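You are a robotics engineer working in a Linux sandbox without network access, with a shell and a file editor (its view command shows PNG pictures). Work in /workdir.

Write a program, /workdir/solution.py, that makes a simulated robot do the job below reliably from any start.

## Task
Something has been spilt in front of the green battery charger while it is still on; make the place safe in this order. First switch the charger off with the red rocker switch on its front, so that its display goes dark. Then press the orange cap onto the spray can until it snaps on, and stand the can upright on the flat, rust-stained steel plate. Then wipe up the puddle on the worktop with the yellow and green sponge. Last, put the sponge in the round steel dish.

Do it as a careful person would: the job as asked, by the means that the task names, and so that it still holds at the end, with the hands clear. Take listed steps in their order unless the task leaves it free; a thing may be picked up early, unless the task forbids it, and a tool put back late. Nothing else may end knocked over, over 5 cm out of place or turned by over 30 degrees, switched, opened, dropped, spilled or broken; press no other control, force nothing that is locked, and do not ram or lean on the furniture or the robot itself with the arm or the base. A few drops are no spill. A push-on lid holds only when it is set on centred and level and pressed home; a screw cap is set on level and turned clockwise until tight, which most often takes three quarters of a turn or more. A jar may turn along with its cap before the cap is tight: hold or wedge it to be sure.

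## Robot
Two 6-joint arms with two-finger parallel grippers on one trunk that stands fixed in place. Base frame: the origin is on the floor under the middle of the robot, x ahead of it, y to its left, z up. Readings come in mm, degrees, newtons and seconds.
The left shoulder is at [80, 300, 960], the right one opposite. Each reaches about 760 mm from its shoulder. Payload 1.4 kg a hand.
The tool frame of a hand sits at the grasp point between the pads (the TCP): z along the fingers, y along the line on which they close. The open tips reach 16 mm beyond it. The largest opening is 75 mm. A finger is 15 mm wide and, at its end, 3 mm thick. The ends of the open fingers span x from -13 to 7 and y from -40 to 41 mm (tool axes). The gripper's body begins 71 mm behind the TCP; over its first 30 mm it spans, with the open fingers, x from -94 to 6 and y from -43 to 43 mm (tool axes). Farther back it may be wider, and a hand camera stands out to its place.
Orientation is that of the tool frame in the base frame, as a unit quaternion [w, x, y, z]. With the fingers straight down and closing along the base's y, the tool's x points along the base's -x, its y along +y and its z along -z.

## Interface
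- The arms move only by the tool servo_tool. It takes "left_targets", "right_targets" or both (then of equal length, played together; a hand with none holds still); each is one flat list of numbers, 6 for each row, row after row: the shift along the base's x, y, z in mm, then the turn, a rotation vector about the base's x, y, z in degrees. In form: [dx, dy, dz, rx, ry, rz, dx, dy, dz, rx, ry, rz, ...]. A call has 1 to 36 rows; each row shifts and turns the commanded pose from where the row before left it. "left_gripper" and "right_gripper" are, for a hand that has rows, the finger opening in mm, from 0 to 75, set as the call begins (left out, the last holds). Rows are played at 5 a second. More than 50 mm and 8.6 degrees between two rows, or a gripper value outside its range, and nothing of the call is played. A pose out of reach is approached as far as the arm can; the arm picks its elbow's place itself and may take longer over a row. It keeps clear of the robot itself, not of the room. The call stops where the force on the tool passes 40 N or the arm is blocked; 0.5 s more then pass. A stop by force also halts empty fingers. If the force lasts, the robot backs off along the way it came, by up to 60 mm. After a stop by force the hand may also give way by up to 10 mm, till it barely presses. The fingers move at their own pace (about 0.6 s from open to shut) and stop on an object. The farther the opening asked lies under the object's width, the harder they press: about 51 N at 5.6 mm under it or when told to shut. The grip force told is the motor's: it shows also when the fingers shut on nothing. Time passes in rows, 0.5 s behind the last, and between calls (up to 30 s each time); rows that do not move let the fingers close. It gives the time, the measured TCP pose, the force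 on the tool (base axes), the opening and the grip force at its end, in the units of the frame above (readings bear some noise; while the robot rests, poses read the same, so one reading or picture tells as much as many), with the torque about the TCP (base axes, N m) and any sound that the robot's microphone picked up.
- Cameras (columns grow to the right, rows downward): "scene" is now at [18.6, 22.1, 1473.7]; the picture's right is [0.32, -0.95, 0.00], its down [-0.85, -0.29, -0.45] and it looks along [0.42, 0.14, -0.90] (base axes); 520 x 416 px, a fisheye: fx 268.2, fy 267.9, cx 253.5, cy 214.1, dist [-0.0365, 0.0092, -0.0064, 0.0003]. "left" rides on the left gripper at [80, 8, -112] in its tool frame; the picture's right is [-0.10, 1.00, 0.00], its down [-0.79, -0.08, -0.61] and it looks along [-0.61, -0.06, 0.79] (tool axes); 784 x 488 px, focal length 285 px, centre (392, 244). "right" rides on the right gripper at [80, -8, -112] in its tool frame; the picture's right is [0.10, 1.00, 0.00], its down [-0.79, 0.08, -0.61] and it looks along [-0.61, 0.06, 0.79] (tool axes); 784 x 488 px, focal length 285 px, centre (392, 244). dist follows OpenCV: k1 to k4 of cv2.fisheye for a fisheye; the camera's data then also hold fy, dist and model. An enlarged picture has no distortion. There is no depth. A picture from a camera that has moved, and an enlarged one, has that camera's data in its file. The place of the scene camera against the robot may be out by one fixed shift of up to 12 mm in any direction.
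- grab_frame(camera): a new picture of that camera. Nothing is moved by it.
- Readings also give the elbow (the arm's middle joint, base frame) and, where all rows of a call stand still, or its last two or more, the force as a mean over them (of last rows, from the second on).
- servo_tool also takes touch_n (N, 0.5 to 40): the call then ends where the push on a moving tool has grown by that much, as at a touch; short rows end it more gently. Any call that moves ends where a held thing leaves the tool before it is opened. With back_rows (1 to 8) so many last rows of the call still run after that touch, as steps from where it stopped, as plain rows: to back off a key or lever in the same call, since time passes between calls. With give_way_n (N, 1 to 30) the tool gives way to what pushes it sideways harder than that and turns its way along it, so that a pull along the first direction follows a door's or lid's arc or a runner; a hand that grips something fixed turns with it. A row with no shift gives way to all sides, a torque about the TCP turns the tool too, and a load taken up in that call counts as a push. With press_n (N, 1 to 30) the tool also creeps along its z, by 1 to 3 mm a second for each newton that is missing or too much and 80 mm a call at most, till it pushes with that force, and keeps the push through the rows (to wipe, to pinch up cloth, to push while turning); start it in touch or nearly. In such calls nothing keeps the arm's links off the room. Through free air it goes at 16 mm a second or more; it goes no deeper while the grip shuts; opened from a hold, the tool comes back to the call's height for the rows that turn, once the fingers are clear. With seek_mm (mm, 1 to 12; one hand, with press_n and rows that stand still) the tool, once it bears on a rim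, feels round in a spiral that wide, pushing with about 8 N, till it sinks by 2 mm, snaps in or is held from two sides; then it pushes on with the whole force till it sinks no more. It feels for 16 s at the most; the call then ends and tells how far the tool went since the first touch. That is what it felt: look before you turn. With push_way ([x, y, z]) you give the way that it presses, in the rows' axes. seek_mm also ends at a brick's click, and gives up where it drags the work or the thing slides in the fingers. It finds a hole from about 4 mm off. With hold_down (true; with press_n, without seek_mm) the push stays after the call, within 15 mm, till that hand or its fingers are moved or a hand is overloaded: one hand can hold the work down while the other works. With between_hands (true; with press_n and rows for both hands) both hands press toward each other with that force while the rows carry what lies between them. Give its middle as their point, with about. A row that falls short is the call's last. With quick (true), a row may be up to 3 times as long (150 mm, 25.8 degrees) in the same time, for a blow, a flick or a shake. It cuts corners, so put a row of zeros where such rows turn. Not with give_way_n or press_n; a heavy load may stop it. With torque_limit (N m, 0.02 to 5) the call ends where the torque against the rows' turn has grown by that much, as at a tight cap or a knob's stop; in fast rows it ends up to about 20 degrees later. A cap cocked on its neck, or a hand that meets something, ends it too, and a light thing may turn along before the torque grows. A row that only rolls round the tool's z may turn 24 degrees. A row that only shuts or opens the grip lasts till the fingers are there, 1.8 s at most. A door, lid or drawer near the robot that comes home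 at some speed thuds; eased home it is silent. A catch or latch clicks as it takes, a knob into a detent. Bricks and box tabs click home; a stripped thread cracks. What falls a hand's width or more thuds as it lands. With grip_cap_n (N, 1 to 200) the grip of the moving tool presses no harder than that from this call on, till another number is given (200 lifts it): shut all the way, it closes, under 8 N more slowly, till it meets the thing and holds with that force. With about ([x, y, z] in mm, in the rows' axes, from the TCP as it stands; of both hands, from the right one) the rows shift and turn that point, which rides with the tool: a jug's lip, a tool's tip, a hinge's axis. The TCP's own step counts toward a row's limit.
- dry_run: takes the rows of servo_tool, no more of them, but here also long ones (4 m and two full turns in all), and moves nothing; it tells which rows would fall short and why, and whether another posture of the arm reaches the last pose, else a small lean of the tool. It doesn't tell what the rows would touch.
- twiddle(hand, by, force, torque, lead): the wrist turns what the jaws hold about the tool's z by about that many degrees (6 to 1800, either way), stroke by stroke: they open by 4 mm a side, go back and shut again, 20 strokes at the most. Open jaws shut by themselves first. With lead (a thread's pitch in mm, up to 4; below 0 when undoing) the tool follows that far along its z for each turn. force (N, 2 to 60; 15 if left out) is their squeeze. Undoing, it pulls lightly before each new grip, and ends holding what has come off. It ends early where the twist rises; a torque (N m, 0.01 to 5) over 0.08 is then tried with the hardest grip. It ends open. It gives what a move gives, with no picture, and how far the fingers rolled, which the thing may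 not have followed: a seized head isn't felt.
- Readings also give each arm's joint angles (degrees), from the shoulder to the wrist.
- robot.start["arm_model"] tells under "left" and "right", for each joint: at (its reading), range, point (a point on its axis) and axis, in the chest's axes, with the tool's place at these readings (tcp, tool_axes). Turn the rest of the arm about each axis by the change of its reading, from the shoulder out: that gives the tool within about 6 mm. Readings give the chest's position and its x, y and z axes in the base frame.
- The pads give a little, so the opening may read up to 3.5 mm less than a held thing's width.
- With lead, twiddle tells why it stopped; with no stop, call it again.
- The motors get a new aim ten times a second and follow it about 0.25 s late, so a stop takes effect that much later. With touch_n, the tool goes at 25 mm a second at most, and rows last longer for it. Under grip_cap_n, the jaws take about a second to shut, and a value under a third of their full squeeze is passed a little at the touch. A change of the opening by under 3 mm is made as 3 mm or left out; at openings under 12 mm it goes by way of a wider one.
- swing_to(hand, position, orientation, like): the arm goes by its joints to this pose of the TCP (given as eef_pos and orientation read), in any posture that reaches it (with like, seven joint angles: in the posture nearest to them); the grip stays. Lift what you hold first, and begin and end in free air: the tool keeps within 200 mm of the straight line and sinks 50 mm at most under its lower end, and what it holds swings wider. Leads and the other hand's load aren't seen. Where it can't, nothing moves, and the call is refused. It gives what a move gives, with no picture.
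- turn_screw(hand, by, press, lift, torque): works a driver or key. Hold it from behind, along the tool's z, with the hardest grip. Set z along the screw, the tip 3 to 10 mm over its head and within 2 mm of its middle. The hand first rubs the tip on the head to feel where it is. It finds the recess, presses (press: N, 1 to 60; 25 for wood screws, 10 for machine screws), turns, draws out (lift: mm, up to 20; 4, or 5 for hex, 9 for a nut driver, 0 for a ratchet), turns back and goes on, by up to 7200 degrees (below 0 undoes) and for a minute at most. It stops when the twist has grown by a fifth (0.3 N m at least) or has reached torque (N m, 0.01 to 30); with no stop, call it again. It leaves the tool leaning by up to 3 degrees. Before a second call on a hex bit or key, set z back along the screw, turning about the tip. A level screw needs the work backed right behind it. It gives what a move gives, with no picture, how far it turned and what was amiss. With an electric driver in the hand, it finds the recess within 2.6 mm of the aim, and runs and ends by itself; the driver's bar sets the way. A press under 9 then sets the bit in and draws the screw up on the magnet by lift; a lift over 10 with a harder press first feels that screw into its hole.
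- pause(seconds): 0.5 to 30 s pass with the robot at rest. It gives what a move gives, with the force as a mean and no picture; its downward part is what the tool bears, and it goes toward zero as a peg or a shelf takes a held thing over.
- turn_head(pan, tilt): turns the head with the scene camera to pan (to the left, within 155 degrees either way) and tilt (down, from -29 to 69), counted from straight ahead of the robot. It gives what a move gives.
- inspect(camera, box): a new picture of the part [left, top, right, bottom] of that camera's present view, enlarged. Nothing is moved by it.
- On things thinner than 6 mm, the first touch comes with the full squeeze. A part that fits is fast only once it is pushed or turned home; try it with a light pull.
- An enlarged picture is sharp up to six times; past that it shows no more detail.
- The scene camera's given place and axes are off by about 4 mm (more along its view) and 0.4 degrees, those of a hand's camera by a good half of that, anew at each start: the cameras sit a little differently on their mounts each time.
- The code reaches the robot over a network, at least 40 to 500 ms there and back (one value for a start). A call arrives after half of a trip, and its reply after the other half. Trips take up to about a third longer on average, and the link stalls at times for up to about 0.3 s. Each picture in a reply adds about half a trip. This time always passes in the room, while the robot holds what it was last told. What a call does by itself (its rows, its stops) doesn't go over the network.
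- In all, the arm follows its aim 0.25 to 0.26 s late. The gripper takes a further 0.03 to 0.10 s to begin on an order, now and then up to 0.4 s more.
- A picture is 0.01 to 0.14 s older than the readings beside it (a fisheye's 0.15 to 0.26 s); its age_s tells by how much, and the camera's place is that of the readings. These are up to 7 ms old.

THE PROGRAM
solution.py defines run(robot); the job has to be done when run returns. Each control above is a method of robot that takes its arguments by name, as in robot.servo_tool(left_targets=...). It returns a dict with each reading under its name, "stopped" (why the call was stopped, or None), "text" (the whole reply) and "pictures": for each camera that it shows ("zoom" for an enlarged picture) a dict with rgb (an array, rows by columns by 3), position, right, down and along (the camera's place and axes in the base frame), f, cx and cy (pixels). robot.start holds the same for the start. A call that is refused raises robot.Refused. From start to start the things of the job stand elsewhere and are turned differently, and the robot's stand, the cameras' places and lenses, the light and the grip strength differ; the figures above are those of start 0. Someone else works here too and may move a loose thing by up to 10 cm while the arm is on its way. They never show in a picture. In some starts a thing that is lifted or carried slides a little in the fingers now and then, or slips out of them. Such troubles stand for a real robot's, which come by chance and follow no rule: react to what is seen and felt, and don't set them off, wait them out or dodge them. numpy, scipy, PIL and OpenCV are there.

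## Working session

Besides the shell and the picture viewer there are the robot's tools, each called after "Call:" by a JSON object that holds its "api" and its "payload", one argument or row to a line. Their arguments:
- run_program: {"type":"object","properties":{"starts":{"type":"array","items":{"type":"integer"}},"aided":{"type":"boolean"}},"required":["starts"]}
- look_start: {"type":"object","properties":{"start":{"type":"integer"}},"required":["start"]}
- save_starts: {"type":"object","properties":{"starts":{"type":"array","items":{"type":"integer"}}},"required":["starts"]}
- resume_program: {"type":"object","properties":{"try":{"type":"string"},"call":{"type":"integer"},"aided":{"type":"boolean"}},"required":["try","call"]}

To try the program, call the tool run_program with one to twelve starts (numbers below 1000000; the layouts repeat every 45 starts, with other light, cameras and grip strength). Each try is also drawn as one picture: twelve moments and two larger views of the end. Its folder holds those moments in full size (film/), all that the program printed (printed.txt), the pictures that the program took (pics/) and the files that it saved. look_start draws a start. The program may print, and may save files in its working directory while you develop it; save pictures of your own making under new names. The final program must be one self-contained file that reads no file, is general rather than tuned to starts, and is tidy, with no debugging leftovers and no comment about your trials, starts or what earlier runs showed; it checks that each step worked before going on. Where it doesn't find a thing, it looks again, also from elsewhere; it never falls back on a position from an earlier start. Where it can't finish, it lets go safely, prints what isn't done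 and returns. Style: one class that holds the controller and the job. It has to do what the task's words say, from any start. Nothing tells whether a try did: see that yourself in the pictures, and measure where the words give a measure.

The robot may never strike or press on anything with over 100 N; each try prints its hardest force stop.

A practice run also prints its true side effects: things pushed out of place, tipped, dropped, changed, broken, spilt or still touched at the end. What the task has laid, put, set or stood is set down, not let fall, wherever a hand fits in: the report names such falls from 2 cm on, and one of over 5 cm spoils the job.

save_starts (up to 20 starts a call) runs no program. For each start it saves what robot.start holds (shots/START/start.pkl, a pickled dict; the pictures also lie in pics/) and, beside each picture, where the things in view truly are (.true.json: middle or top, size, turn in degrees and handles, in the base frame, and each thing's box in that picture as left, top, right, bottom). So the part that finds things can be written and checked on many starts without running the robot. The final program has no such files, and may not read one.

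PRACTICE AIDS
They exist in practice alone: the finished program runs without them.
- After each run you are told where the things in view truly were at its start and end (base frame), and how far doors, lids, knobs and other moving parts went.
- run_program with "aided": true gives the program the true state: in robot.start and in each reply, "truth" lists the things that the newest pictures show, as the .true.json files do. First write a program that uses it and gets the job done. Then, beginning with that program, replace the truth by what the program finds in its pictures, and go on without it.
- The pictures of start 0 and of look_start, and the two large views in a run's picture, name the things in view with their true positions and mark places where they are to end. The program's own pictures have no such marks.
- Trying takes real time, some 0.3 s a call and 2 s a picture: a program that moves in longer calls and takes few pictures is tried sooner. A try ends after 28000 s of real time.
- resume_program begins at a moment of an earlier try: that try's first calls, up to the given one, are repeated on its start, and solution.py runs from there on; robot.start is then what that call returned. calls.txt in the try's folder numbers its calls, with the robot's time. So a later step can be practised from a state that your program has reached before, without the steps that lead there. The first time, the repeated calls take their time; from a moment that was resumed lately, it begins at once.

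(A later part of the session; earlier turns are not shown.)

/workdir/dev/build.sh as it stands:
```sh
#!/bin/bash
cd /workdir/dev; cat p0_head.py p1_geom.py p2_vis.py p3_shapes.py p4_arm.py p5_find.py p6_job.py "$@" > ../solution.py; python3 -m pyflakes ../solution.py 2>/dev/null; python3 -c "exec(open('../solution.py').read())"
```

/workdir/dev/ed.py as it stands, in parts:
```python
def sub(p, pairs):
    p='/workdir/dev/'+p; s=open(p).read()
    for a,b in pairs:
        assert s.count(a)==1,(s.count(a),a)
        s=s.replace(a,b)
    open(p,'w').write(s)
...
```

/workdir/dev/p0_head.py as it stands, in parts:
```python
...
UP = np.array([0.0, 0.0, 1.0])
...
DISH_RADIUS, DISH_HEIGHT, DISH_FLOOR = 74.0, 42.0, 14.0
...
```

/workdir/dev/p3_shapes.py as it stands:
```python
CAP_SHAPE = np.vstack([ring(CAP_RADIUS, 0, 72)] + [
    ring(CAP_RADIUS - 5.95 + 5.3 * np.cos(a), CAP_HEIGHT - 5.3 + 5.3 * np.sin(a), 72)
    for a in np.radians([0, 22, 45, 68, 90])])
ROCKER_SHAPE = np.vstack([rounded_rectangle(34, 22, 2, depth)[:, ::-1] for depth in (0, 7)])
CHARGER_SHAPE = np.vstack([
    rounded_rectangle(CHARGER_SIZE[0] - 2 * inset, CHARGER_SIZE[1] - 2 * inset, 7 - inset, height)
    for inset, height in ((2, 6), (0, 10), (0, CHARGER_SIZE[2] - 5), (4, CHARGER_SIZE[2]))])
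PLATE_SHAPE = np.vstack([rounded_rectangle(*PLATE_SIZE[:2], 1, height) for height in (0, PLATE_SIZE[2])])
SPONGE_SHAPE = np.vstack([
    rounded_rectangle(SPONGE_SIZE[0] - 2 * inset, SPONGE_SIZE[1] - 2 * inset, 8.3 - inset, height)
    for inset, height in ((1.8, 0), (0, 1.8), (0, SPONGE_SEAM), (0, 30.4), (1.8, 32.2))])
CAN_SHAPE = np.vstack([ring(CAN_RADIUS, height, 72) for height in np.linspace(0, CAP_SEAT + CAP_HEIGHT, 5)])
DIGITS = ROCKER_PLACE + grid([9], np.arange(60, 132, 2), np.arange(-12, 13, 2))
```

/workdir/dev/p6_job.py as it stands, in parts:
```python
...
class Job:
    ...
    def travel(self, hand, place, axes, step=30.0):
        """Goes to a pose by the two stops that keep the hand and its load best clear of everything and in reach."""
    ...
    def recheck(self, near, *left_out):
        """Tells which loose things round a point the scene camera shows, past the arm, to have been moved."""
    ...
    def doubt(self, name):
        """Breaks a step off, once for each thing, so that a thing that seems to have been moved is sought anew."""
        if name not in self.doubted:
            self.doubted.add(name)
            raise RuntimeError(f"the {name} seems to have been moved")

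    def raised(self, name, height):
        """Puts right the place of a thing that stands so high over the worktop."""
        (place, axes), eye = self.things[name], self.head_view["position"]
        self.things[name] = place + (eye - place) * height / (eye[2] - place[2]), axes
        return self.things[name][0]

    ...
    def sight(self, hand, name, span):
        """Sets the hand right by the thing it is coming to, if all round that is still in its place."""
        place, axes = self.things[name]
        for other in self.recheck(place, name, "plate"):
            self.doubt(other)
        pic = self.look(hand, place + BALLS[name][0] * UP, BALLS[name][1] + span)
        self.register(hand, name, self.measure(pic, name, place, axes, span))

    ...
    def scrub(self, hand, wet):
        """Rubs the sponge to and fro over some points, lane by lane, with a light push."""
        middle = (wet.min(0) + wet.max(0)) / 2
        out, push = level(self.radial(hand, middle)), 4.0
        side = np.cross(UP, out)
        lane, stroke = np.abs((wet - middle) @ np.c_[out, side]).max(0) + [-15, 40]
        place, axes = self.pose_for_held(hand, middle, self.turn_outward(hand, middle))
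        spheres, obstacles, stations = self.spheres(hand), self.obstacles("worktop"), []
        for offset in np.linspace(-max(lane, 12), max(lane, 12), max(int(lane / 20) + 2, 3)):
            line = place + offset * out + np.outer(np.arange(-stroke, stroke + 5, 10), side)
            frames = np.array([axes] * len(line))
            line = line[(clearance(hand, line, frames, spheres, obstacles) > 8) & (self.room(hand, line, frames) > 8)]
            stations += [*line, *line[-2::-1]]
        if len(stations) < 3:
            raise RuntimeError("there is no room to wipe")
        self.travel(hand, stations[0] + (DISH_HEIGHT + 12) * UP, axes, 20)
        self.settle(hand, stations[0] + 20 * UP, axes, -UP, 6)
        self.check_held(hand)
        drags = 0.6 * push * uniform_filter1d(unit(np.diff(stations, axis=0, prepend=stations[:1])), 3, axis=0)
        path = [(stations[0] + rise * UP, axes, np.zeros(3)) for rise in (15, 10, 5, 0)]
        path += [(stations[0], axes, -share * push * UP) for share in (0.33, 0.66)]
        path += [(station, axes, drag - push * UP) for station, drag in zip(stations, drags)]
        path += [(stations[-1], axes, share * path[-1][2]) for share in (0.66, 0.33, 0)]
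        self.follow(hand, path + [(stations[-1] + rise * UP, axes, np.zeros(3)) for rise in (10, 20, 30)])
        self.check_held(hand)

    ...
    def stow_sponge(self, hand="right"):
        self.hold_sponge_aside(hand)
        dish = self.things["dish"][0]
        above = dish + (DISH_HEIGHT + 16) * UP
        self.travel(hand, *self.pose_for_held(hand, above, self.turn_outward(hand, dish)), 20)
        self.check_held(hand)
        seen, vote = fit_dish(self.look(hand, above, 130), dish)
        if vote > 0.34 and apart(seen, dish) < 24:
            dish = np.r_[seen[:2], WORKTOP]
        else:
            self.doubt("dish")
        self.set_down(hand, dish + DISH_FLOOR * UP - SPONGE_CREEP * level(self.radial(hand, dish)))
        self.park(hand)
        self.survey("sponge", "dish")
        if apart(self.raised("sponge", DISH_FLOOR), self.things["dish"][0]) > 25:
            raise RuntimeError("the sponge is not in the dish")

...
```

```bash
cd /workdir && python3 - <<'E'
exec(open('dev/ed.py').read())
sub('p6_job.py',[('if vote > 0.34 and','if vote > 0.5 and'),
('''        """Rubs the sponge to and fro over some points, lane by lane, with a light push."""''',
 '''        """Rubs the sponge to and fro over some points with a light push, lane by lane, from the side off the dish."""'''),
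('''        side = np.cross(UP, out)
        lane,''','''        side = np.cross(UP, out)
        side *= np.copysign(1, (self.things["dish"][0] - middle) @ side)
        lane,'''),
('''        self.travel(hand, stations[0] + (DISH_HEIGHT + 12) * UP, axes, 20)
''','''        self.travel(hand, stations[0] + (DISH_HEIGHT + 12) * UP, axes, 20)
        self.mind_neighbours(middle)
'''),
('''    def raised(self, name, height):''','''    def mind_neighbours(self, near, *left_out):
        """Breaks a step off if a thing that could be in the hand's way round a point seems to have been moved."""
        for name in self.recheck(near, "plate", *left_out):
            self.doubt(name)

    def raised(self, name, height):'''),
('''        for other in self.recheck(place, name, "plate"):
            self.doubt(other)
''','''        self.mind_neighbours(place, name)
''')])
E
dev/build.sh dbg.py; awk 'length>120 {print FILENAME": "FNR}' dev/p0_head.py dev/p1_geom.py dev/p2_vis.py dev/p3_shapes.py dev/p4_arm.py dev/p5_find.py dev/p6_job.py
```

```text
(no output)
```

Call:
{"api": "run_program", "payload": {
  "starts": [182,183,184,185,186,187,188,189,190,191,192,193]
}}

```text
start 182: the program ran to its end; ended at 248 s after 191 calls; force stops 0; side effects: none; picture: runs/053_start182/film.png
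truly, at the start (base frame, mm): charger switch middle [719.0, 180.0, 979.0], turned to 12.0 degrees (shut -12.0, open 12.0); brake cleaner can middle [656.0, 230.0, 991.0], turned -66.0 degrees; steel plate middle [620.0, 365.0, 916.0], turned 0.0 degrees; sponge middle [565.0, -226.0, 926.0]; steel parts dish middle [642.0, -363.0, 931.0], turned 170.0 degrees; lid middle [600.0, 140.0, 933.0], turned -90.0 degrees; eighth drawer middle [710.0, -505.0, 757.0], slid to 0.0 (shut 0.0, open 420.0); battery charger middle [800.0, 240.0, 997.0], turned -90.0 degrees; seventh drawer middle [710.0, 49.0, 757.0], slid to 0.0 (shut 0.0, open 420.0); socket case lid middle [671.0, 634.0, 920.0], turned to -0.0 degrees (shut 180.0, open 0.0); red charger lead middle [817.0, 187.0, 921.0]; black charger lead middle [830.0, 236.0, 915.0]; sixth drawer middle [710.0, 580.0, 757.0], slid to 0.0 (shut 0.0, open 420.0)
truly, at the end (base frame, mm): charger switch middle [719.0, 180.0, 977.0], turned to -11.9 degrees (shut -12.0, open 12.0); brake cleaner can middle [629.0, 368.0, 1003.0], turned -56.0 degrees; steel plate middle [620.0, 365.0, 916.0], turned 0.0 degrees; sponge middle [646.0, -362.0, 940.0]; steel parts dish middle [642.0, -363.0, 931.0], turned 170.0 degrees; lid middle [629.0, 368.0, 1075.0], turned -75.0 degrees
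truly, parts that move: charger switch turns from -12 (shut) to 12 (open) degrees: 12 at the start, -11.9 to 12 on the way, -11.9 at the end; eighth drawer slides from 0 (shut) to 420 (open) mm: 0 at the start, 0 to 0 on the way, 0 at the end; seventh drawer slides from 0 (shut) to 420 (open) mm: 0 at the start, 0 to 0 on the way, 0 at the end; socket case lid turns from 180 (shut) to 0 (open) degrees: -0 at the start, -0 to -0 on the way, -0 at the end; sixth drawer slides from 0 (shut) to 420 (open) mm: 0 at the start, 0 to 0 on the way, 0 at the end; nail slides from 0 (shut) to 32 (open) mm: 0 at the start, 0 to 0 on the way, 0 at the end; air switch turns from -12 (shut) to 12 (open) degrees: -12 at the start, -12 to -12 on the way, -12 at the end; light button slides from 0 (shut) to 2 (open) mm: -0 at the start, -0 to -0 on the way, -0 at the end
The job is done.

start 183: the program ran to its end; ended at 333 s after 228 calls; force stops 0; side effects: none; picture: runs/053_start183/film.png
truly, at the start (base frame, mm): charger switch middle [719.0, 180.0, 979.0], turned to 12.0 degrees (shut -12.0, open 12.0); brake cleaner can middle [649.0, 251.0, 991.0], turned -175.0 degrees; steel plate middle [620.0, 365.0, 916.0], turned 0.0 degrees; sponge middle [546.0, -320.0, 926.0]; steel parts dish middle [687.0, -293.0, 931.0], turned -90.0 degrees; lid middle [600.0, 140.0, 933.0], turned -90.0 degrees; eighth drawer middle [710.0, -505.0, 757.0], slid to 0.0 (shut 0.0, open 420.0); battery charger middle [800.0, 240.0, 997.0], turned -90.0 degrees; seventh drawer middle [710.0, 49.0, 757.0], slid to 0.0 (shut 0.0, open 420.0); socket case lid middle [671.0, 634.0, 920.0], turned to -0.0 degrees (shut 180.0, open 0.0); red charger lead middle [817.0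, 187.0, 921.0]; black charger lead middle [830.0, 236.0, 915.0]; sixth drawer middle [710.0, 580.0, 757.0], slid to 0.0 (shut 0.0, open 420.0)
truly, at the end (base frame, mm): charger switch middle [719.0, 180.0, 977.0], turned to -12.0 degrees (shut -12.0, open 12.0); brake cleaner can middle [621.0, 373.0, 1003.0], turned -163.0 degrees; steel plate middle [620.0, 365.0, 916.0], turned 0.0 degrees; sponge middle [689.0, -295.0, 940.0]; steel parts dish middle [687.0, -293.0, 931.0], turned -90.0 degrees; lid middle [621.0, 373.0, 1075.0], turned -67.0 degrees
truly, parts that move: charger switch turns from -12 (shut) to 12 (open) degrees: 12 at the start, -12 to 12 on the way, -12 at the end; eighth drawer slides from 0 (shut) to 420 (open) mm: 0 at the start, 0 to 0 on the way, 0 at the end; seventh drawer slides from 0 (shut) to 420 (open) mm: 0 at the start, 0 to 0 on the way, 0 at the end; socket case lid turns from 180 (shut) to 0 (open) degrees: -0 at the start, -0 to -0 on the way, -0 at the end; sixth drawer slides from 0 (shut) to 420 (open) mm: 0 at the start, 0 to 0 on the way, 0 at the end; nail slides from 0 (shut) to 32 (open) mm: 0 at the start, 0 to 0 on the way, 0 at the end; air switch turns from -12 (shut) to 12 (open) degrees: -12 at the start, -12 to -12 on the way, -12 at the end; light button slides from 0 (shut) to 2 (open) mm: -0 at the start, -0 to -0 on the way, -0 at the end
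The job is done.

start 184: the program ran to its end; ended at 350 s after 231 calls; force stops 0; side effects: none; picture: runs/053_start184/film.png
truly, at the start (base frame, mm): charger switch middle [669.0, 180.0, 979.0], turned to 12.0 degrees (shut -12.0, open 12.0); brake cleaner can middle [523.0, 253.0, 991.0], turned -105.0 degrees; steel plate middle [570.0, 365.0, 916.0], turned 0.0 degrees; sponge middle [520.0, -228.0, 926.0]; steel parts dish middle [681.0, -305.0, 931.0], turned 94.0 degrees; lid middle [550.0, 140.0, 933.0], turned -90.0 degrees; eighth drawer middle [660.0, -505.0, 757.0], slid to 0.0 (shut 0.0, open 420.0); air chuck middle [775.0, -492.0, 919.0], turned -180.0 degrees; 13 mm wrench middle [816.0, -160.0, 914.0], turned 10.0 degrees; air hose middle [841.0, -325.0, 916.0]
truly, at the end (base frame, mm): charger switch middle [669.0, 180.0, 977.0], turned to -12.0 degrees (shut -12.0, open 12.0); brake cleaner can middle [560.0, 371.0, 1003.0], turned -92.0 degrees; steel plate middle [570.0, 365.0, 916.0], turned 0.0 degrees; sponge middle [687.0, -302.0, 940.0]; steel parts dish middle [681.0, -305.0, 931.0], turned 94.0 degrees; lid middle [560.0, 371.0, 1075.0], turned -92.0 degrees; socket case lid middle [621.0, 634.0, 920.0], turned to -0.0 degrees (shut 180.0, open 0.0)
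truly, parts that move: charger switch turns from -12 (shut) to 12 (open) degrees: 12 at the start, -12 to 12 on the way, -12 at the end; eighth drawer slides from 0 (shut) to 420 (open) mm: 0 at the start, 0 to 0 on the way, 0 at the end; socket case lid turns from 180 (shut) to 0 (open) degrees: -0 at the start, -0 to -0 on the way, -0 at the end; seventh drawer slides from 0 (shut) to 420 (open) mm: 0 at the start, 0 to 0 on the way, 0 at the end; sixth drawer slides from 0 (shut) to 420 (open) mm: 0 at the start, 0 to 0 on the way, 0 at the end; nail slides from 0 (shut) to 32 (open) mm: 0 at the start, 0 to 0 on the way, 0 at the end; test button slides from 0 (shut) to 2 (open) mm: -0 at the start, -0 to -0 on the way, -0 at the end; light button slides from 0 (shut) to 2 (open) mm: -0 at the start, -0 to -0 on the way, -0 at the end
The job is done.

start 185: the program ran to its end; ended at 301 s after 226 calls; force stops 0; side effects: none; picture: runs/053_start185/film.png
truly, at the start (base frame, mm): charger switch middle [669.0, 180.0, 979.0], turned to 12.0 degrees (shut -12.0, open 12.0); brake cleaner can middle [544.0, 231.0, 991.0], turned 176.0 degrees; steel plate middle [560.0, 356.0, 916.0], turned -11.0 degrees; sponge middle [505.0, -207.0, 926.0]; steel parts dish middle [665.0, -378.0, 931.0], turned 82.0 degrees; eighth drawer middle [660.0, -505.0, 757.0], slid to 0.0 (shut 0.0, open 420.0); lid middle [550.0, 140.0, 933.0], turned -90.0 degrees; air chuck middle [775.0, -492.0, 919.0], turned -180.0 degrees; 13 mm wrench middle [816.0, -160.0, 914.0], turned 10.0 degrees; air hose middle [841.0, -325.0, 916.0]
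truly, at the end (base frame, mm): charger switch middle [669.0, 180.0, 977.0], turned to -12.0 degrees (shut -12.0, open 12.0); brake cleaner can middle [565.0, 355.0, 1003.0], turned -161.0 degrees; steel plate middle [560.0, 356.0, 916.0], turned -11.0 degrees; sponge middle [667.0, -380.0, 940.0]; steel parts dish middle [665.0, -378.0, 931.0], turned 82.0 degrees; lid middle [565.0, 355.0, 1075.0], turned -129.0 degrees; socket case lid middle [621.0, 634.0, 920.0], turned to -0.0 degrees (shut 180.0, open 0.0)
truly, parts that move: charger switch turns from -12 (shut) to 12 (open) degrees: 12 at the start, -12 to 12 on the way, -12 at the end; eighth drawer slides from 0 (shut) to 420 (open) mm: 0 at the start, 0 to 0 on the way, 0 at the end; socket case lid turns from 180 (shut) to 0 (open) degrees: -0 at the start, -0 to -0 on the way, -0 at the end; seventh drawer slides from 0 (shut) to 420 (open) mm: 0 at the start, 0 to 0 on the way, 0 at the end; nail slides from 0 (shut) to 32 (open) mm: 0 at the start, 0 to 0 on the way, 0 at the end; sixth drawer slides from 0 (shut) to 420 (open) mm: 0 at the start, 0 to 0 on the way, 0 at the end; boost switch turns from -12 (shut) to 12 (open) degrees: -12 at the start, -12 to -12 on the way, -12 at the end; air switch turns from -12 (shut) to 12 (open) degrees: -12 at the start, -12 to -12 on the way, -12 at the end
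Trouble: the can has slid down in the fingers.
The job is done.

start 186: the program ran to its end; ended at 376 s after 263 calls; force stops 0; side effects: none; picture: runs/053_start186/film.png
truly, at the start (base frame, mm): charger switch middle [669.0, 130.0, 979.0], turned to 12.0 degrees (shut -12.0, open 12.0); brake cleaner can middle [501.0, 175.0, 991.0], turned 179.0 degrees; steel plate middle [570.0, 315.0, 916.0], turned 0.0 degrees; sponge middle [574.0, -253.0, 926.0]; steel parts dish middle [576.0, -410.0, 931.0], turned 171.0 degrees; lid middle [550.0, 90.0, 933.0], turned -90.0 degrees; socket case lid middle [621.0, 584.0, 920.0], turned to -0.0 degrees (shut 180.0, open 0.0); sixth drawer middle [660.0, 530.0, 757.0], slid to 0.0 (shut 0.0, open 420.0); battery charger middle [750.0, 190.0, 997.0], turned -90.0 degrees; eighth drawer middle [660.0, -555.0, 757.0], slid to 0.0 (shut 0.0, open 420.0); black charger lead middle [780.0, 186.0, 915.0]; red charger lead middle [767.0, 137.0, 921.0]; seventh drawer middle [660.0, -1.0, 757.0], slid to 0.0 (shut 0.0, open 420.0); 13 mm wrench middle [816.0, -210.0, 914.0], turned 10.0 degrees; air chuck middle [775.0, -542.0, 919.0], turned -180.0 degrees
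truly, at the end (base frame, mm): charger switch middle [669.0, 130.0, 977.0], turned to -12.0 degrees (shut -12.0, open 12.0); brake cleaner can middle [569.0, 310.0, 1003.0], turned -167.0 degrees; steel plate middle [570.0, 315.0, 916.0], turned 0.0 degrees; sponge middle [579.0, -406.0, 940.0]; steel parts dish middle [576.0, -410.0, 931.0], turned 171.0 degrees; lid middle [569.0, 310.0, 1075.0], turned -125.0 degrees; socket case lid middle [621.0, 584.0, 920.0], turned to -0.0 degrees (shut 180.0, open 0.0)
truly, parts that move: charger switch turns from -12 (shut) to 12 (open) degrees: 12 at the start, -12 to 12 on the way, -12 at the end; socket case lid turns from 180 (shut) to 0 (open) degrees: -0 at the start, -0 to -0 on the way, -0 at the end; sixth drawer slides from 0 (shut) to 420 (open) mm: 0 at the start, 0 to 0 on the way, 0 at the end; eighth drawer slides from 0 (shut) to 420 (open) mm: 0 at the start, 0 to 0 on the way, 0 at the end; seventh drawer slides from 0 (shut) to 420 (open) mm: 0 at the start, 0 to 0 on the way, 0 at the end; nail slides from 0 (shut) to 32 (open) mm: 0 at the start, 0 to 0 on the way, 0 at the end; test button slides from 0 (shut) to 2 (open) mm: -0 at the start, -0 to -0 on the way, -0 at the end; light button slides from 0 (shut) to 2 (open) mm: -0 at the start, -0 to -0 on the way, -0 at the end
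Trouble: the can has slid down in the fingers.
The job is done.

start 187: the program ran to its end; ended at 361 s after 224 calls; force stops 0; side effects: none; picture: runs/053_start187/film.png
truly, at the start (base frame, mm): charger switch middle [619.0, 130.0, 979.0], turned to 12.0 degrees (shut -12.0, open 12.0); brake cleaner can middle [524.0, 200.0, 991.0], turned 101.0 degrees; steel plate middle [528.0, 327.0, 916.0], turned 179.0 degrees; sponge middle [458.0, -275.0, 926.0]; steel parts dish middle [525.0, -417.0, 931.0], turned -176.0 degrees; lid middle [500.0, 90.0, 933.0], turned -90.0 degrees; socket case lid middle [571.0, 584.0, 920.0], turned to -0.0 degrees (shut 180.0, open 0.0); sixth drawer middle [610.0, 530.0, 757.0], slid to 0.0 (shut 0.0, open 420.0); eighth drawer middle [610.0, -555.0, 757.0], slid to 0.0 (shut 0.0, open 420.0); battery charger middle [700.0, 190.0, 997.0], turned -90.0 degrees; black charger lead middle [730.0, 186.0, 915.0]; red charger lead middle [717.0, 137.0, 921.0]; seventh drawer middle [610.0, -1.0, 757.0], slid to 0.0 (shut 0.0, open 420.0)
truly, at the end (base frame, mm): charger switch middle [619.0, 130.0, 977.0], turned to -12.0 degrees (shut -12.0, open 12.0); brake cleaner can middle [539.0, 333.0, 1003.0], turned 117.0 degrees; steel plate middle [528.0, 327.0, 916.0], turned 179.0 degrees; sponge middle [528.0, -416.0, 940.0]; steel parts dish middle [525.0, -417.0, 931.0], turned -176.0 degrees; lid middle [539.0, 333.0, 1075.0], turned -71.0 degrees; socket case lid middle [571.0, 584.0, 920.0], turned to -0.0 degrees (shut 180.0, open 0.0)
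truly, parts that move: charger switch turns from -12 (shut) to 12 (open) degrees: 12 at the start, -12 to 12 on the way, -12 at the end; socket case lid turns from 180 (shut) to 0 (open) degrees: -0 at the start, -0 to -0 on the way, -0 at the end; sixth drawer slides from 0 (shut) to 420 (open) mm: 0 at the start, 0 to 0 on the way, 0 at the end; eighth drawer slides from 0 (shut) to 420 (open) mm: 0 at the start, 0 to 0 on the way, 0 at the end; seventh drawer slides from 0 (shut) to 420 (open) mm: 0 at the start, 0 to 0 on the way, 0 at the end; nail slides from 0 (shut) to 32 (open) mm: 0 at the start, 0 to 0 on the way, 0 at the end; air switch turns from -12 (shut) to 12 (open) degrees: -12 at the start, -12 to -12 on the way, -12 at the end; light button slides from 0 (shut) to 2 (open) mm: -0 at the start, -0 to -0 on the way, -0 at the end
The job is done.

start 188: the program ran to its end; ended at 326 s after 197 calls; force stops 0; side effects: none; picture: runs/053_start188/film.png
truly, at the start (base frame, mm): charger switch middle [669.0, 180.0, 979.0], turned to 12.0 degrees (shut -12.0, open 12.0); brake cleaner can middle [598.0, 240.0, 991.0], turned -32.0 degrees; steel plate middle [570.0, 365.0, 916.0], turned 0.0 degrees; sponge middle [505.0, -228.0, 926.0]; steel parts dish middle [594.0, -357.0, 931.0], turned -5.0 degrees; lid middle [550.0, 140.0, 933.0], turned -90.0 degrees; battery charger middle [750.0, 240.0, 997.0], turned -90.0 degrees; seventh drawer middle [660.0, 49.0, 757.0], slid to 0.0 (shut 0.0, open 420.0); red charger lead middle [767.0, 187.0, 921.0]; socket case lid middle [621.0, 634.0, 920.0], turned to -0.0 degrees (shut 180.0, open 0.0); sixth drawer middle [660.0, 580.0, 757.0], slid to 0.0 (shut 0.0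, open 420.0); eighth drawer middle [660.0, -505.0, 757.0], slid to 0.0 (shut 0.0, open 420.0); black charger clamp middle [755.0, 33.0, 919.0], turned 180.0 degrees
truly, at the end (base frame, mm): charger switch middle [669.0, 180.0, 977.0], turned to -11.8 degrees (shut -12.0, open 12.0); brake cleaner can middle [575.0, 366.0, 1003.0], turned -19.0 degrees; steel plate middle [570.0, 365.0, 916.0], turned 0.0 degrees; sponge middle [598.0, -359.0, 940.0]; steel parts dish middle [594.0, -357.0, 931.0], turned -5.0 degrees; lid middle [575.0, 366.0, 1075.0], turned -64.0 degrees; socket case lid middle [621.0, 634.0, 920.0], turned to -0.0 degrees (shut 180.0, open 0.0)
truly, parts that move: charger switch turns from -12 (shut) to 12 (open) degrees: 12 at the start, -12 to 12 on the way, -11.8 at the end; seventh drawer slides from 0 (shut) to 420 (open) mm: 0 at the start, 0 to 0 on the way, 0 at the end; socket case lid turns from 180 (shut) to 0 (open) degrees: -0 at the start, -0 to -0 on the way, -0 at the end; sixth drawer slides from 0 (shut) to 420 (open) mm: 0 at the start, 0 to 0 on the way, 0 at the end; eighth drawer slides from 0 (shut) to 420 (open) mm: 0 at the start, 0 to 0 on the way, 0 at the end; nail slides from 0 (shut) to 32 (open) mm: 0 at the start, 0 to 0 on the way, 0 at the end; light button slides from 0 (shut) to 2 (open) mm: -0 at the start, -0 to -0 on the way, -0 at the end; air switch turns from -12 (shut) to 12 (open) degrees: -12 at the start, -12 to -12 on the way, -12 at the end
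The job is done.

start 189: the program ran to its end; ended at 414 s after 216 calls; force stops 0; side effects: none; picture: runs/053_start189/film.png
truly, at the start (base frame, mm): charger switch middle [669.0, 130.0, 979.0], turned to 12.0 degrees (shut -12.0, open 12.0); brake cleaner can middle [587.0, 190.0, 991.0], turned -106.0 degrees; steel plate middle [547.0, 318.0, 916.0], turned -173.0 degrees; sponge middle [566.0, -275.0, 926.0]; steel parts dish middle [634.0, -440.0, 931.0], turned -7.0 degrees; lid middle [550.0, 90.0, 933.0], turned -90.0 degrees; socket case lid middle [621.0, 584.0, 920.0], turned to -0.0 degrees (shut 180.0, open 0.0); sixth drawer middle [660.0, 530.0, 757.0], slid to 0.0 (shut 0.0, open 420.0); battery charger middle [750.0, 190.0, 997.0], turned -90.0 degrees; eighth drawer middle [660.0, -555.0, 757.0], slid to 0.0 (shut 0.0, open 420.0); black charger lead middle [780.0, 186.0, 915.0]; red charger lead middle [767.0, 137.0, 921.0]; seventh drawer middle [660.0, -1.0, 757.0], slid to 0.0 (shut 0.0, open 420.0); 13 mm wrench middle [816.0, -210.0, 914.0], turned 10.0 degrees; air chuck middle [775.0, -542.0, 919.0], turned -180.0 degrees
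truly, at the end (base frame, mm): charger switch middle [669.0, 130.0, 977.0], turned to -11.9 degrees (shut -12.0, open 12.0); brake cleaner can middle [537.0, 318.0, 1003.0], turned -95.0 degrees; steel plate middle [547.0, 318.0, 916.0], turned -173.0 degrees; sponge middle [637.0, -444.0, 940.0]; steel parts dish middle [634.0, -440.0, 931.0], turned -7.0 degrees; lid middle [537.0, 318.0, 1075.0], turned -80.0 degrees; socket case lid middle [621.0, 584.0, 920.0], turned to -0.0 degrees (shut 180.0, open 0.0)
truly, parts that move: charger switch turns from -12 (shut) to 12 (open) degrees: 12 at the start, -12 to 12 on the way, -11.9 at the end; socket case lid turns from 180 (shut) to 0 (open) degrees: -0 at the start, -0 to -0 on the way, -0 at the end; sixth drawer slides from 0 (shut) to 420 (open) mm: 0 at the start, 0 to 0 on the way, 0 at the end; eighth drawer slides from 0 (shut) to 420 (open) mm: 0 at the start, 0 to 0 on the way, 0 at the end; seventh drawer slides from 0 (shut) to 420 (open) mm: 0 at the start, 0 to 0 on the way, 0 at the end; nail slides from 0 (shut) to 32 (open) mm: 0 at the start, 0 to 0 on the way, 0 at the end; test button slides from 0 (shut) to 2 (open) mm: -0 at the start, -0 to -0 on the way, -0 at the end; boost switch turns from -12 (shut) to 12 (open) degrees: -12 at the start, -12 to -12 on the way, -12 at the end
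Trouble: the right hand does not get to its place.
The job is done.

start 190: the program ran to its end; ended at 361 s after 226 calls; force stops 0; side effects: none; picture: runs/053_start190/film.png
truly, at the start (base frame, mm): charger switch middle [619.0, 180.0, 979.0], turned to 12.0 degrees (shut -12.0, open 12.0); brake cleaner can middle [457.0, 236.0, 991.0], turned 26.0 degrees; steel plate middle [520.0, 365.0, 916.0], turned 0.0 degrees; sponge middle [540.0, -207.0, 926.0]; steel parts dish middle [547.0, -361.0, 931.0], turned 8.0 degrees; lid middle [500.0, 140.0, 933.0], turned -90.0 degrees; eighth drawer middle [610.0, -505.0, 757.0], slid to 0.0 (shut 0.0, open 420.0); battery charger middle [700.0, 240.0, 997.0], turned -90.0 degrees; seventh drawer middle [610.0, 49.0, 757.0], slid to 0.0 (shut 0.0, open 420.0); red charger lead middle [717.0, 187.0, 921.0]; socket case lid middle [571.0, 634.0, 920.0], turned to -0.0 degrees (shut 180.0, open 0.0); sixth drawer middle [610.0, 580.0, 757.0], slid to 0.0 (shut 0.0, open 420.0)
truly, at the end (base frame, mm): charger switch middle [619.0, 180.0, 977.0], turned to -12.0 degrees (shut -12.0, open 12.0); brake cleaner can middle [532.0, 361.0, 1003.0], turned 37.0 degrees; steel plate middle [520.0, 365.0, 916.0], turned 0.0 degrees; sponge middle [555.0, -364.0, 940.0]; steel parts dish middle [547.0, -361.0, 931.0], turned 8.0 degrees; lid middle [532.0, 361.0, 1075.0], turned -119.0 degrees; socket case lid middle [571.0, 634.0, 920.0], turned to -0.0 degrees (shut 180.0, open 0.0)
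truly, parts that move: charger switch turns from -12 (shut) to 12 (open) degrees: 12 at the start, -12 to 12 on the way, -12 at the end; eighth drawer slides from 0 (shut) to 420 (open) mm: 0 at the start, 0 to 0 on the way, 0 at the end; seventh drawer slides from 0 (shut) to 420 (open) mm: 0 at the start, 0 to 0 on the way, 0 at the end; socket case lid turns from 180 (shut) to 0 (open) degrees: -0 at the start, -0 to -0 on the way, -0 at the end; sixth drawer slides from 0 (shut) to 420 (open) mm: 0 at the start, 0 to 0 on the way, 0 at the end; nail slides from 0 (shut) to 32 (open) mm: 0 at the start, 0 to 0 on the way, 0 at the end; test button slides from 0 (shut) to 2 (open) mm: -0 at the start, -0 to -0 on the way, -0 at the end; air switch turns from -12 (shut) to 12 (open) degrees: -12 at the start, -12 to -12 on the way, -12 at the end
Trouble: the can has slid down in the fingers.
The job is done.

start 191: the program ran to its end; ended at 375 s after 223 calls; force stops 0; side effects: none; picture: runs/053_start191/film.png
truly, at the start (base frame, mm): charger switch middle [669.0, 130.0, 979.0], turned to 12.0 degrees (shut -12.0, open 12.0); brake cleaner can middle [502.0, 204.0, 991.0], turned -92.0 degrees; steel plate middle [570.0, 315.0, 916.0], turned 0.0 degrees; sponge middle [606.0, -261.0, 926.0]; steel parts dish middle [612.0, -424.0, 931.0], turned 7.0 degrees; lid middle [550.0, 90.0, 933.0], turned -90.0 degrees; socket case lid middle [621.0, 584.0, 920.0], turned to -0.0 degrees (shut 180.0, open 0.0); sixth drawer middle [660.0, 530.0, 757.0], slid to 0.0 (shut 0.0, open 420.0); battery charger middle [750.0, 190.0, 997.0], turned -90.0 degrees; eighth drawer middle [660.0, -555.0, 757.0], slid to 0.0 (shut 0.0, open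 420.0); black charger lead middle [780.0, 186.0, 915.0]; red charger lead middle [767.0, 137.0, 921.0]; seventh drawer middle [660.0, -1.0, 757.0], slid to 0.0 (shut 0.0, open 420.0); 13 mm wrench middle [816.0, -210.0, 914.0], turned 10.0 degrees; air chuck middle [775.0, -542.0, 919.0], turned -180.0 degrees; air hose middle [841.0, -375.0, 916.0]
truly, at the end (base frame, mm): charger switch middle [669.0, 130.0, 977.0], turned to -12.0 degrees (shut -12.0, open 12.0); brake cleaner can middle [572.0, 312.0, 1003.0], turned -88.0 degrees; steel plate middle [570.0, 315.0, 916.0], turned 0.0 degrees; sponge middle [613.0, -421.0, 940.0]; steel parts dish middle [612.0, -424.0, 931.0], turned 7.0 degrees; lid middle [572.0, 312.0, 1075.0], turned -103.0 degrees; socket case lid middle [621.0, 584.0, 920.0], turned to -0.0 degrees (shut 180.0, open 0.0)
truly, parts that move: charger switch turns from -12 (shut) to 12 (open) degrees: 12 at the start, -12 to 12 on the way, -12 at the end; socket case lid turns from 180 (shut) to 0 (open) degrees: -0 at the start, -0 to -0 on the way, -0 at the end; sixth drawer slides from 0 (shut) to 420 (open) mm: 0 at the start, 0 to 0 on the way, 0 at the end; eighth drawer slides from 0 (shut) to 420 (open) mm: 0 at the start, 0 to 0 on the way, 0 at the end; seventh drawer slides from 0 (shut) to 420 (open) mm: 0 at the start, 0 to 0 on the way, 0 at the end; nail slides from 0 (shut) to 32 (open) mm: 0 at the start, 0 to 0 on the way, 0 at the end; test button slides from 0 (shut) to 2 (open) mm: -0 at the start, -0 to -0 on the way, -0 at the end; boost switch turns from -12 (shut) to 12 (open) degrees: -12 at the start, -12 to -12 on the way, -12 at the end
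The job is done.

start 192: the program ran to its end; ended at 325 s after 195 calls; force stops 0; side effects: none; picture: runs/053_start192/film.png
truly, at the start (base frame, mm): charger switch middle [669.0, 230.0, 979.0], turned to 12.0 degrees (shut -12.0, open 12.0); brake cleaner can middle [511.0, 286.0, 991.0], turned -48.0 degrees; steel plate middle [570.0, 415.0, 916.0], turned 0.0 degrees; sponge middle [506.0, -172.0, 926.0]; steel parts dish middle [665.0, -269.0, 931.0], turned -77.0 degrees; lid middle [550.0, 190.0, 933.0], turned -90.0 degrees; eighth drawer middle [660.0, -455.0, 757.0], slid to 0.0 (shut 0.0, open 420.0); air chuck middle [775.0, -442.0, 919.0], turned -180.0 degrees; seventh drawer middle [660.0, 99.0, 757.0], slid to 0.0 (shut 0.0, open 420.0); air hose middle [841.0, -275.0, 916.0]
truly, at the end (base frame, mm): charger switch middle [669.0, 230.0, 977.0], turned to -12.0 degrees (shut -12.0, open 12.0); brake cleaner can middle [566.0, 415.0, 1003.0], turned -34.0 degrees; steel plate middle [570.0, 415.0, 916.0], turned 0.0 degrees; sponge middle [668.0, -267.0, 940.0]; steel parts dish middle [665.0, -269.0, 931.0], turned -77.0 degrees; lid middle [566.0, 415.0, 1075.0], turned -113.0 degrees
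truly, parts that move: charger switch turns from -12 (shut) to 12 (open) degrees: 12 at the start, -12 to 12 on the way, -12 at the end; eighth drawer slides from 0 (shut) to 420 (open) mm: 0 at the start, 0 to 0 on the way, 0 at the end; seventh drawer slides from 0 (shut) to 420 (open) mm: 0 at the start, 0 to 0 on the way, 0 at the end; socket case lid turns from 180 (shut) to 0 (open) degrees: -0 at the start, -0 to -0 on the way, -0 at the end; nail slides from 0 (shut) to 32 (open) mm: 0 at the start, 0 to 0 on the way, 0 at the end; sixth drawer slides from 0 (shut) to 420 (open) mm: 0 at the start, 0 to 0 on the way, 0 at the end; boost switch turns from -12 (shut) to 12 (open) degrees: -12 at the start, -12 to -12 on the way, -12 at the end; test button slides from 0 (shut) to 2 (open) mm: -0 at the start, -0 to -0 on the way, -0 at the end
The job is done.

start 193: the program ran to its end; ended at 249 s after 193 calls; force stops 0; side effects: none; picture: runs/053_start193/film.png
truly, at the start (base frame, mm): charger switch middle [669.0, 180.0, 979.0], turned to 12.0 degrees (shut -12.0, open 12.0); brake cleaner can middle [559.0, 248.0, 991.0], turned -25.0 degrees; steel plate middle [570.0, 365.0, 916.0], turned 0.0 degrees; sponge middle [493.0, -257.0, 926.0]; steel parts dish middle [655.0, -326.0, 931.0], turned 113.0 degrees; lid middle [550.0, 140.0, 933.0], turned -90.0 degrees; eighth drawer middle [660.0, -505.0, 757.0], slid to 0.0 (shut 0.0, open 420.0)
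truly, at the end (base frame, mm): charger switch middle [669.0, 180.0, 977.0], turned to -12.0 degrees (shut -12.0, open 12.0); brake cleaner can middle [570.0, 366.0, 1003.0], turned -12.0 degrees; steel plate middle [570.0, 365.0, 916.0], turned 0.0 degrees; sponge middle [658.0, -326.0, 940.0]; steel parts dish middle [655.0, -326.0, 931.0], turned 113.0 degrees; lid middle [570.0, 366.0, 1075.0], turned -83.0 degrees; socket case lid middle [621.0, 634.0, 920.0], turned to -0.0 degrees (shut 180.0, open 0.0)
truly, parts that move: charger switch turns from -12 (shut) to 12 (open) degrees: 12 at the start, -12 to 12 on the way, -12 at the end; eighth drawer slides from 0 (shut) to 420 (open) mm: 0 at the start, 0 to 0 on the way, 0 at the end; socket case lid turns from 180 (shut) to 0 (open) degrees: -0 at the start, -0 to -0 on the way, -0 at the end; seventh drawer slides from 0 (shut) to 420 (open) mm: 0 at the start, 0 to 0 on the way, 0 at the end; nail slides from 0 (shut) to 32 (open) mm: 0 at the start, 0 to 0 on the way, 0 at the end; sixth drawer slides from 0 (shut) to 420 (open) mm: 0 at the start, 0 to 0 on the way, 0 at the end; boost switch turns from -12 (shut) to 12 (open) degrees: -12 at the start, -12 to -12 on the way, -12 at the end; air switch turns from -12 (shut) to 12 (open) degrees: -12 at the start, -12 to -12 on the way, -12 at the end
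The job is done.
```

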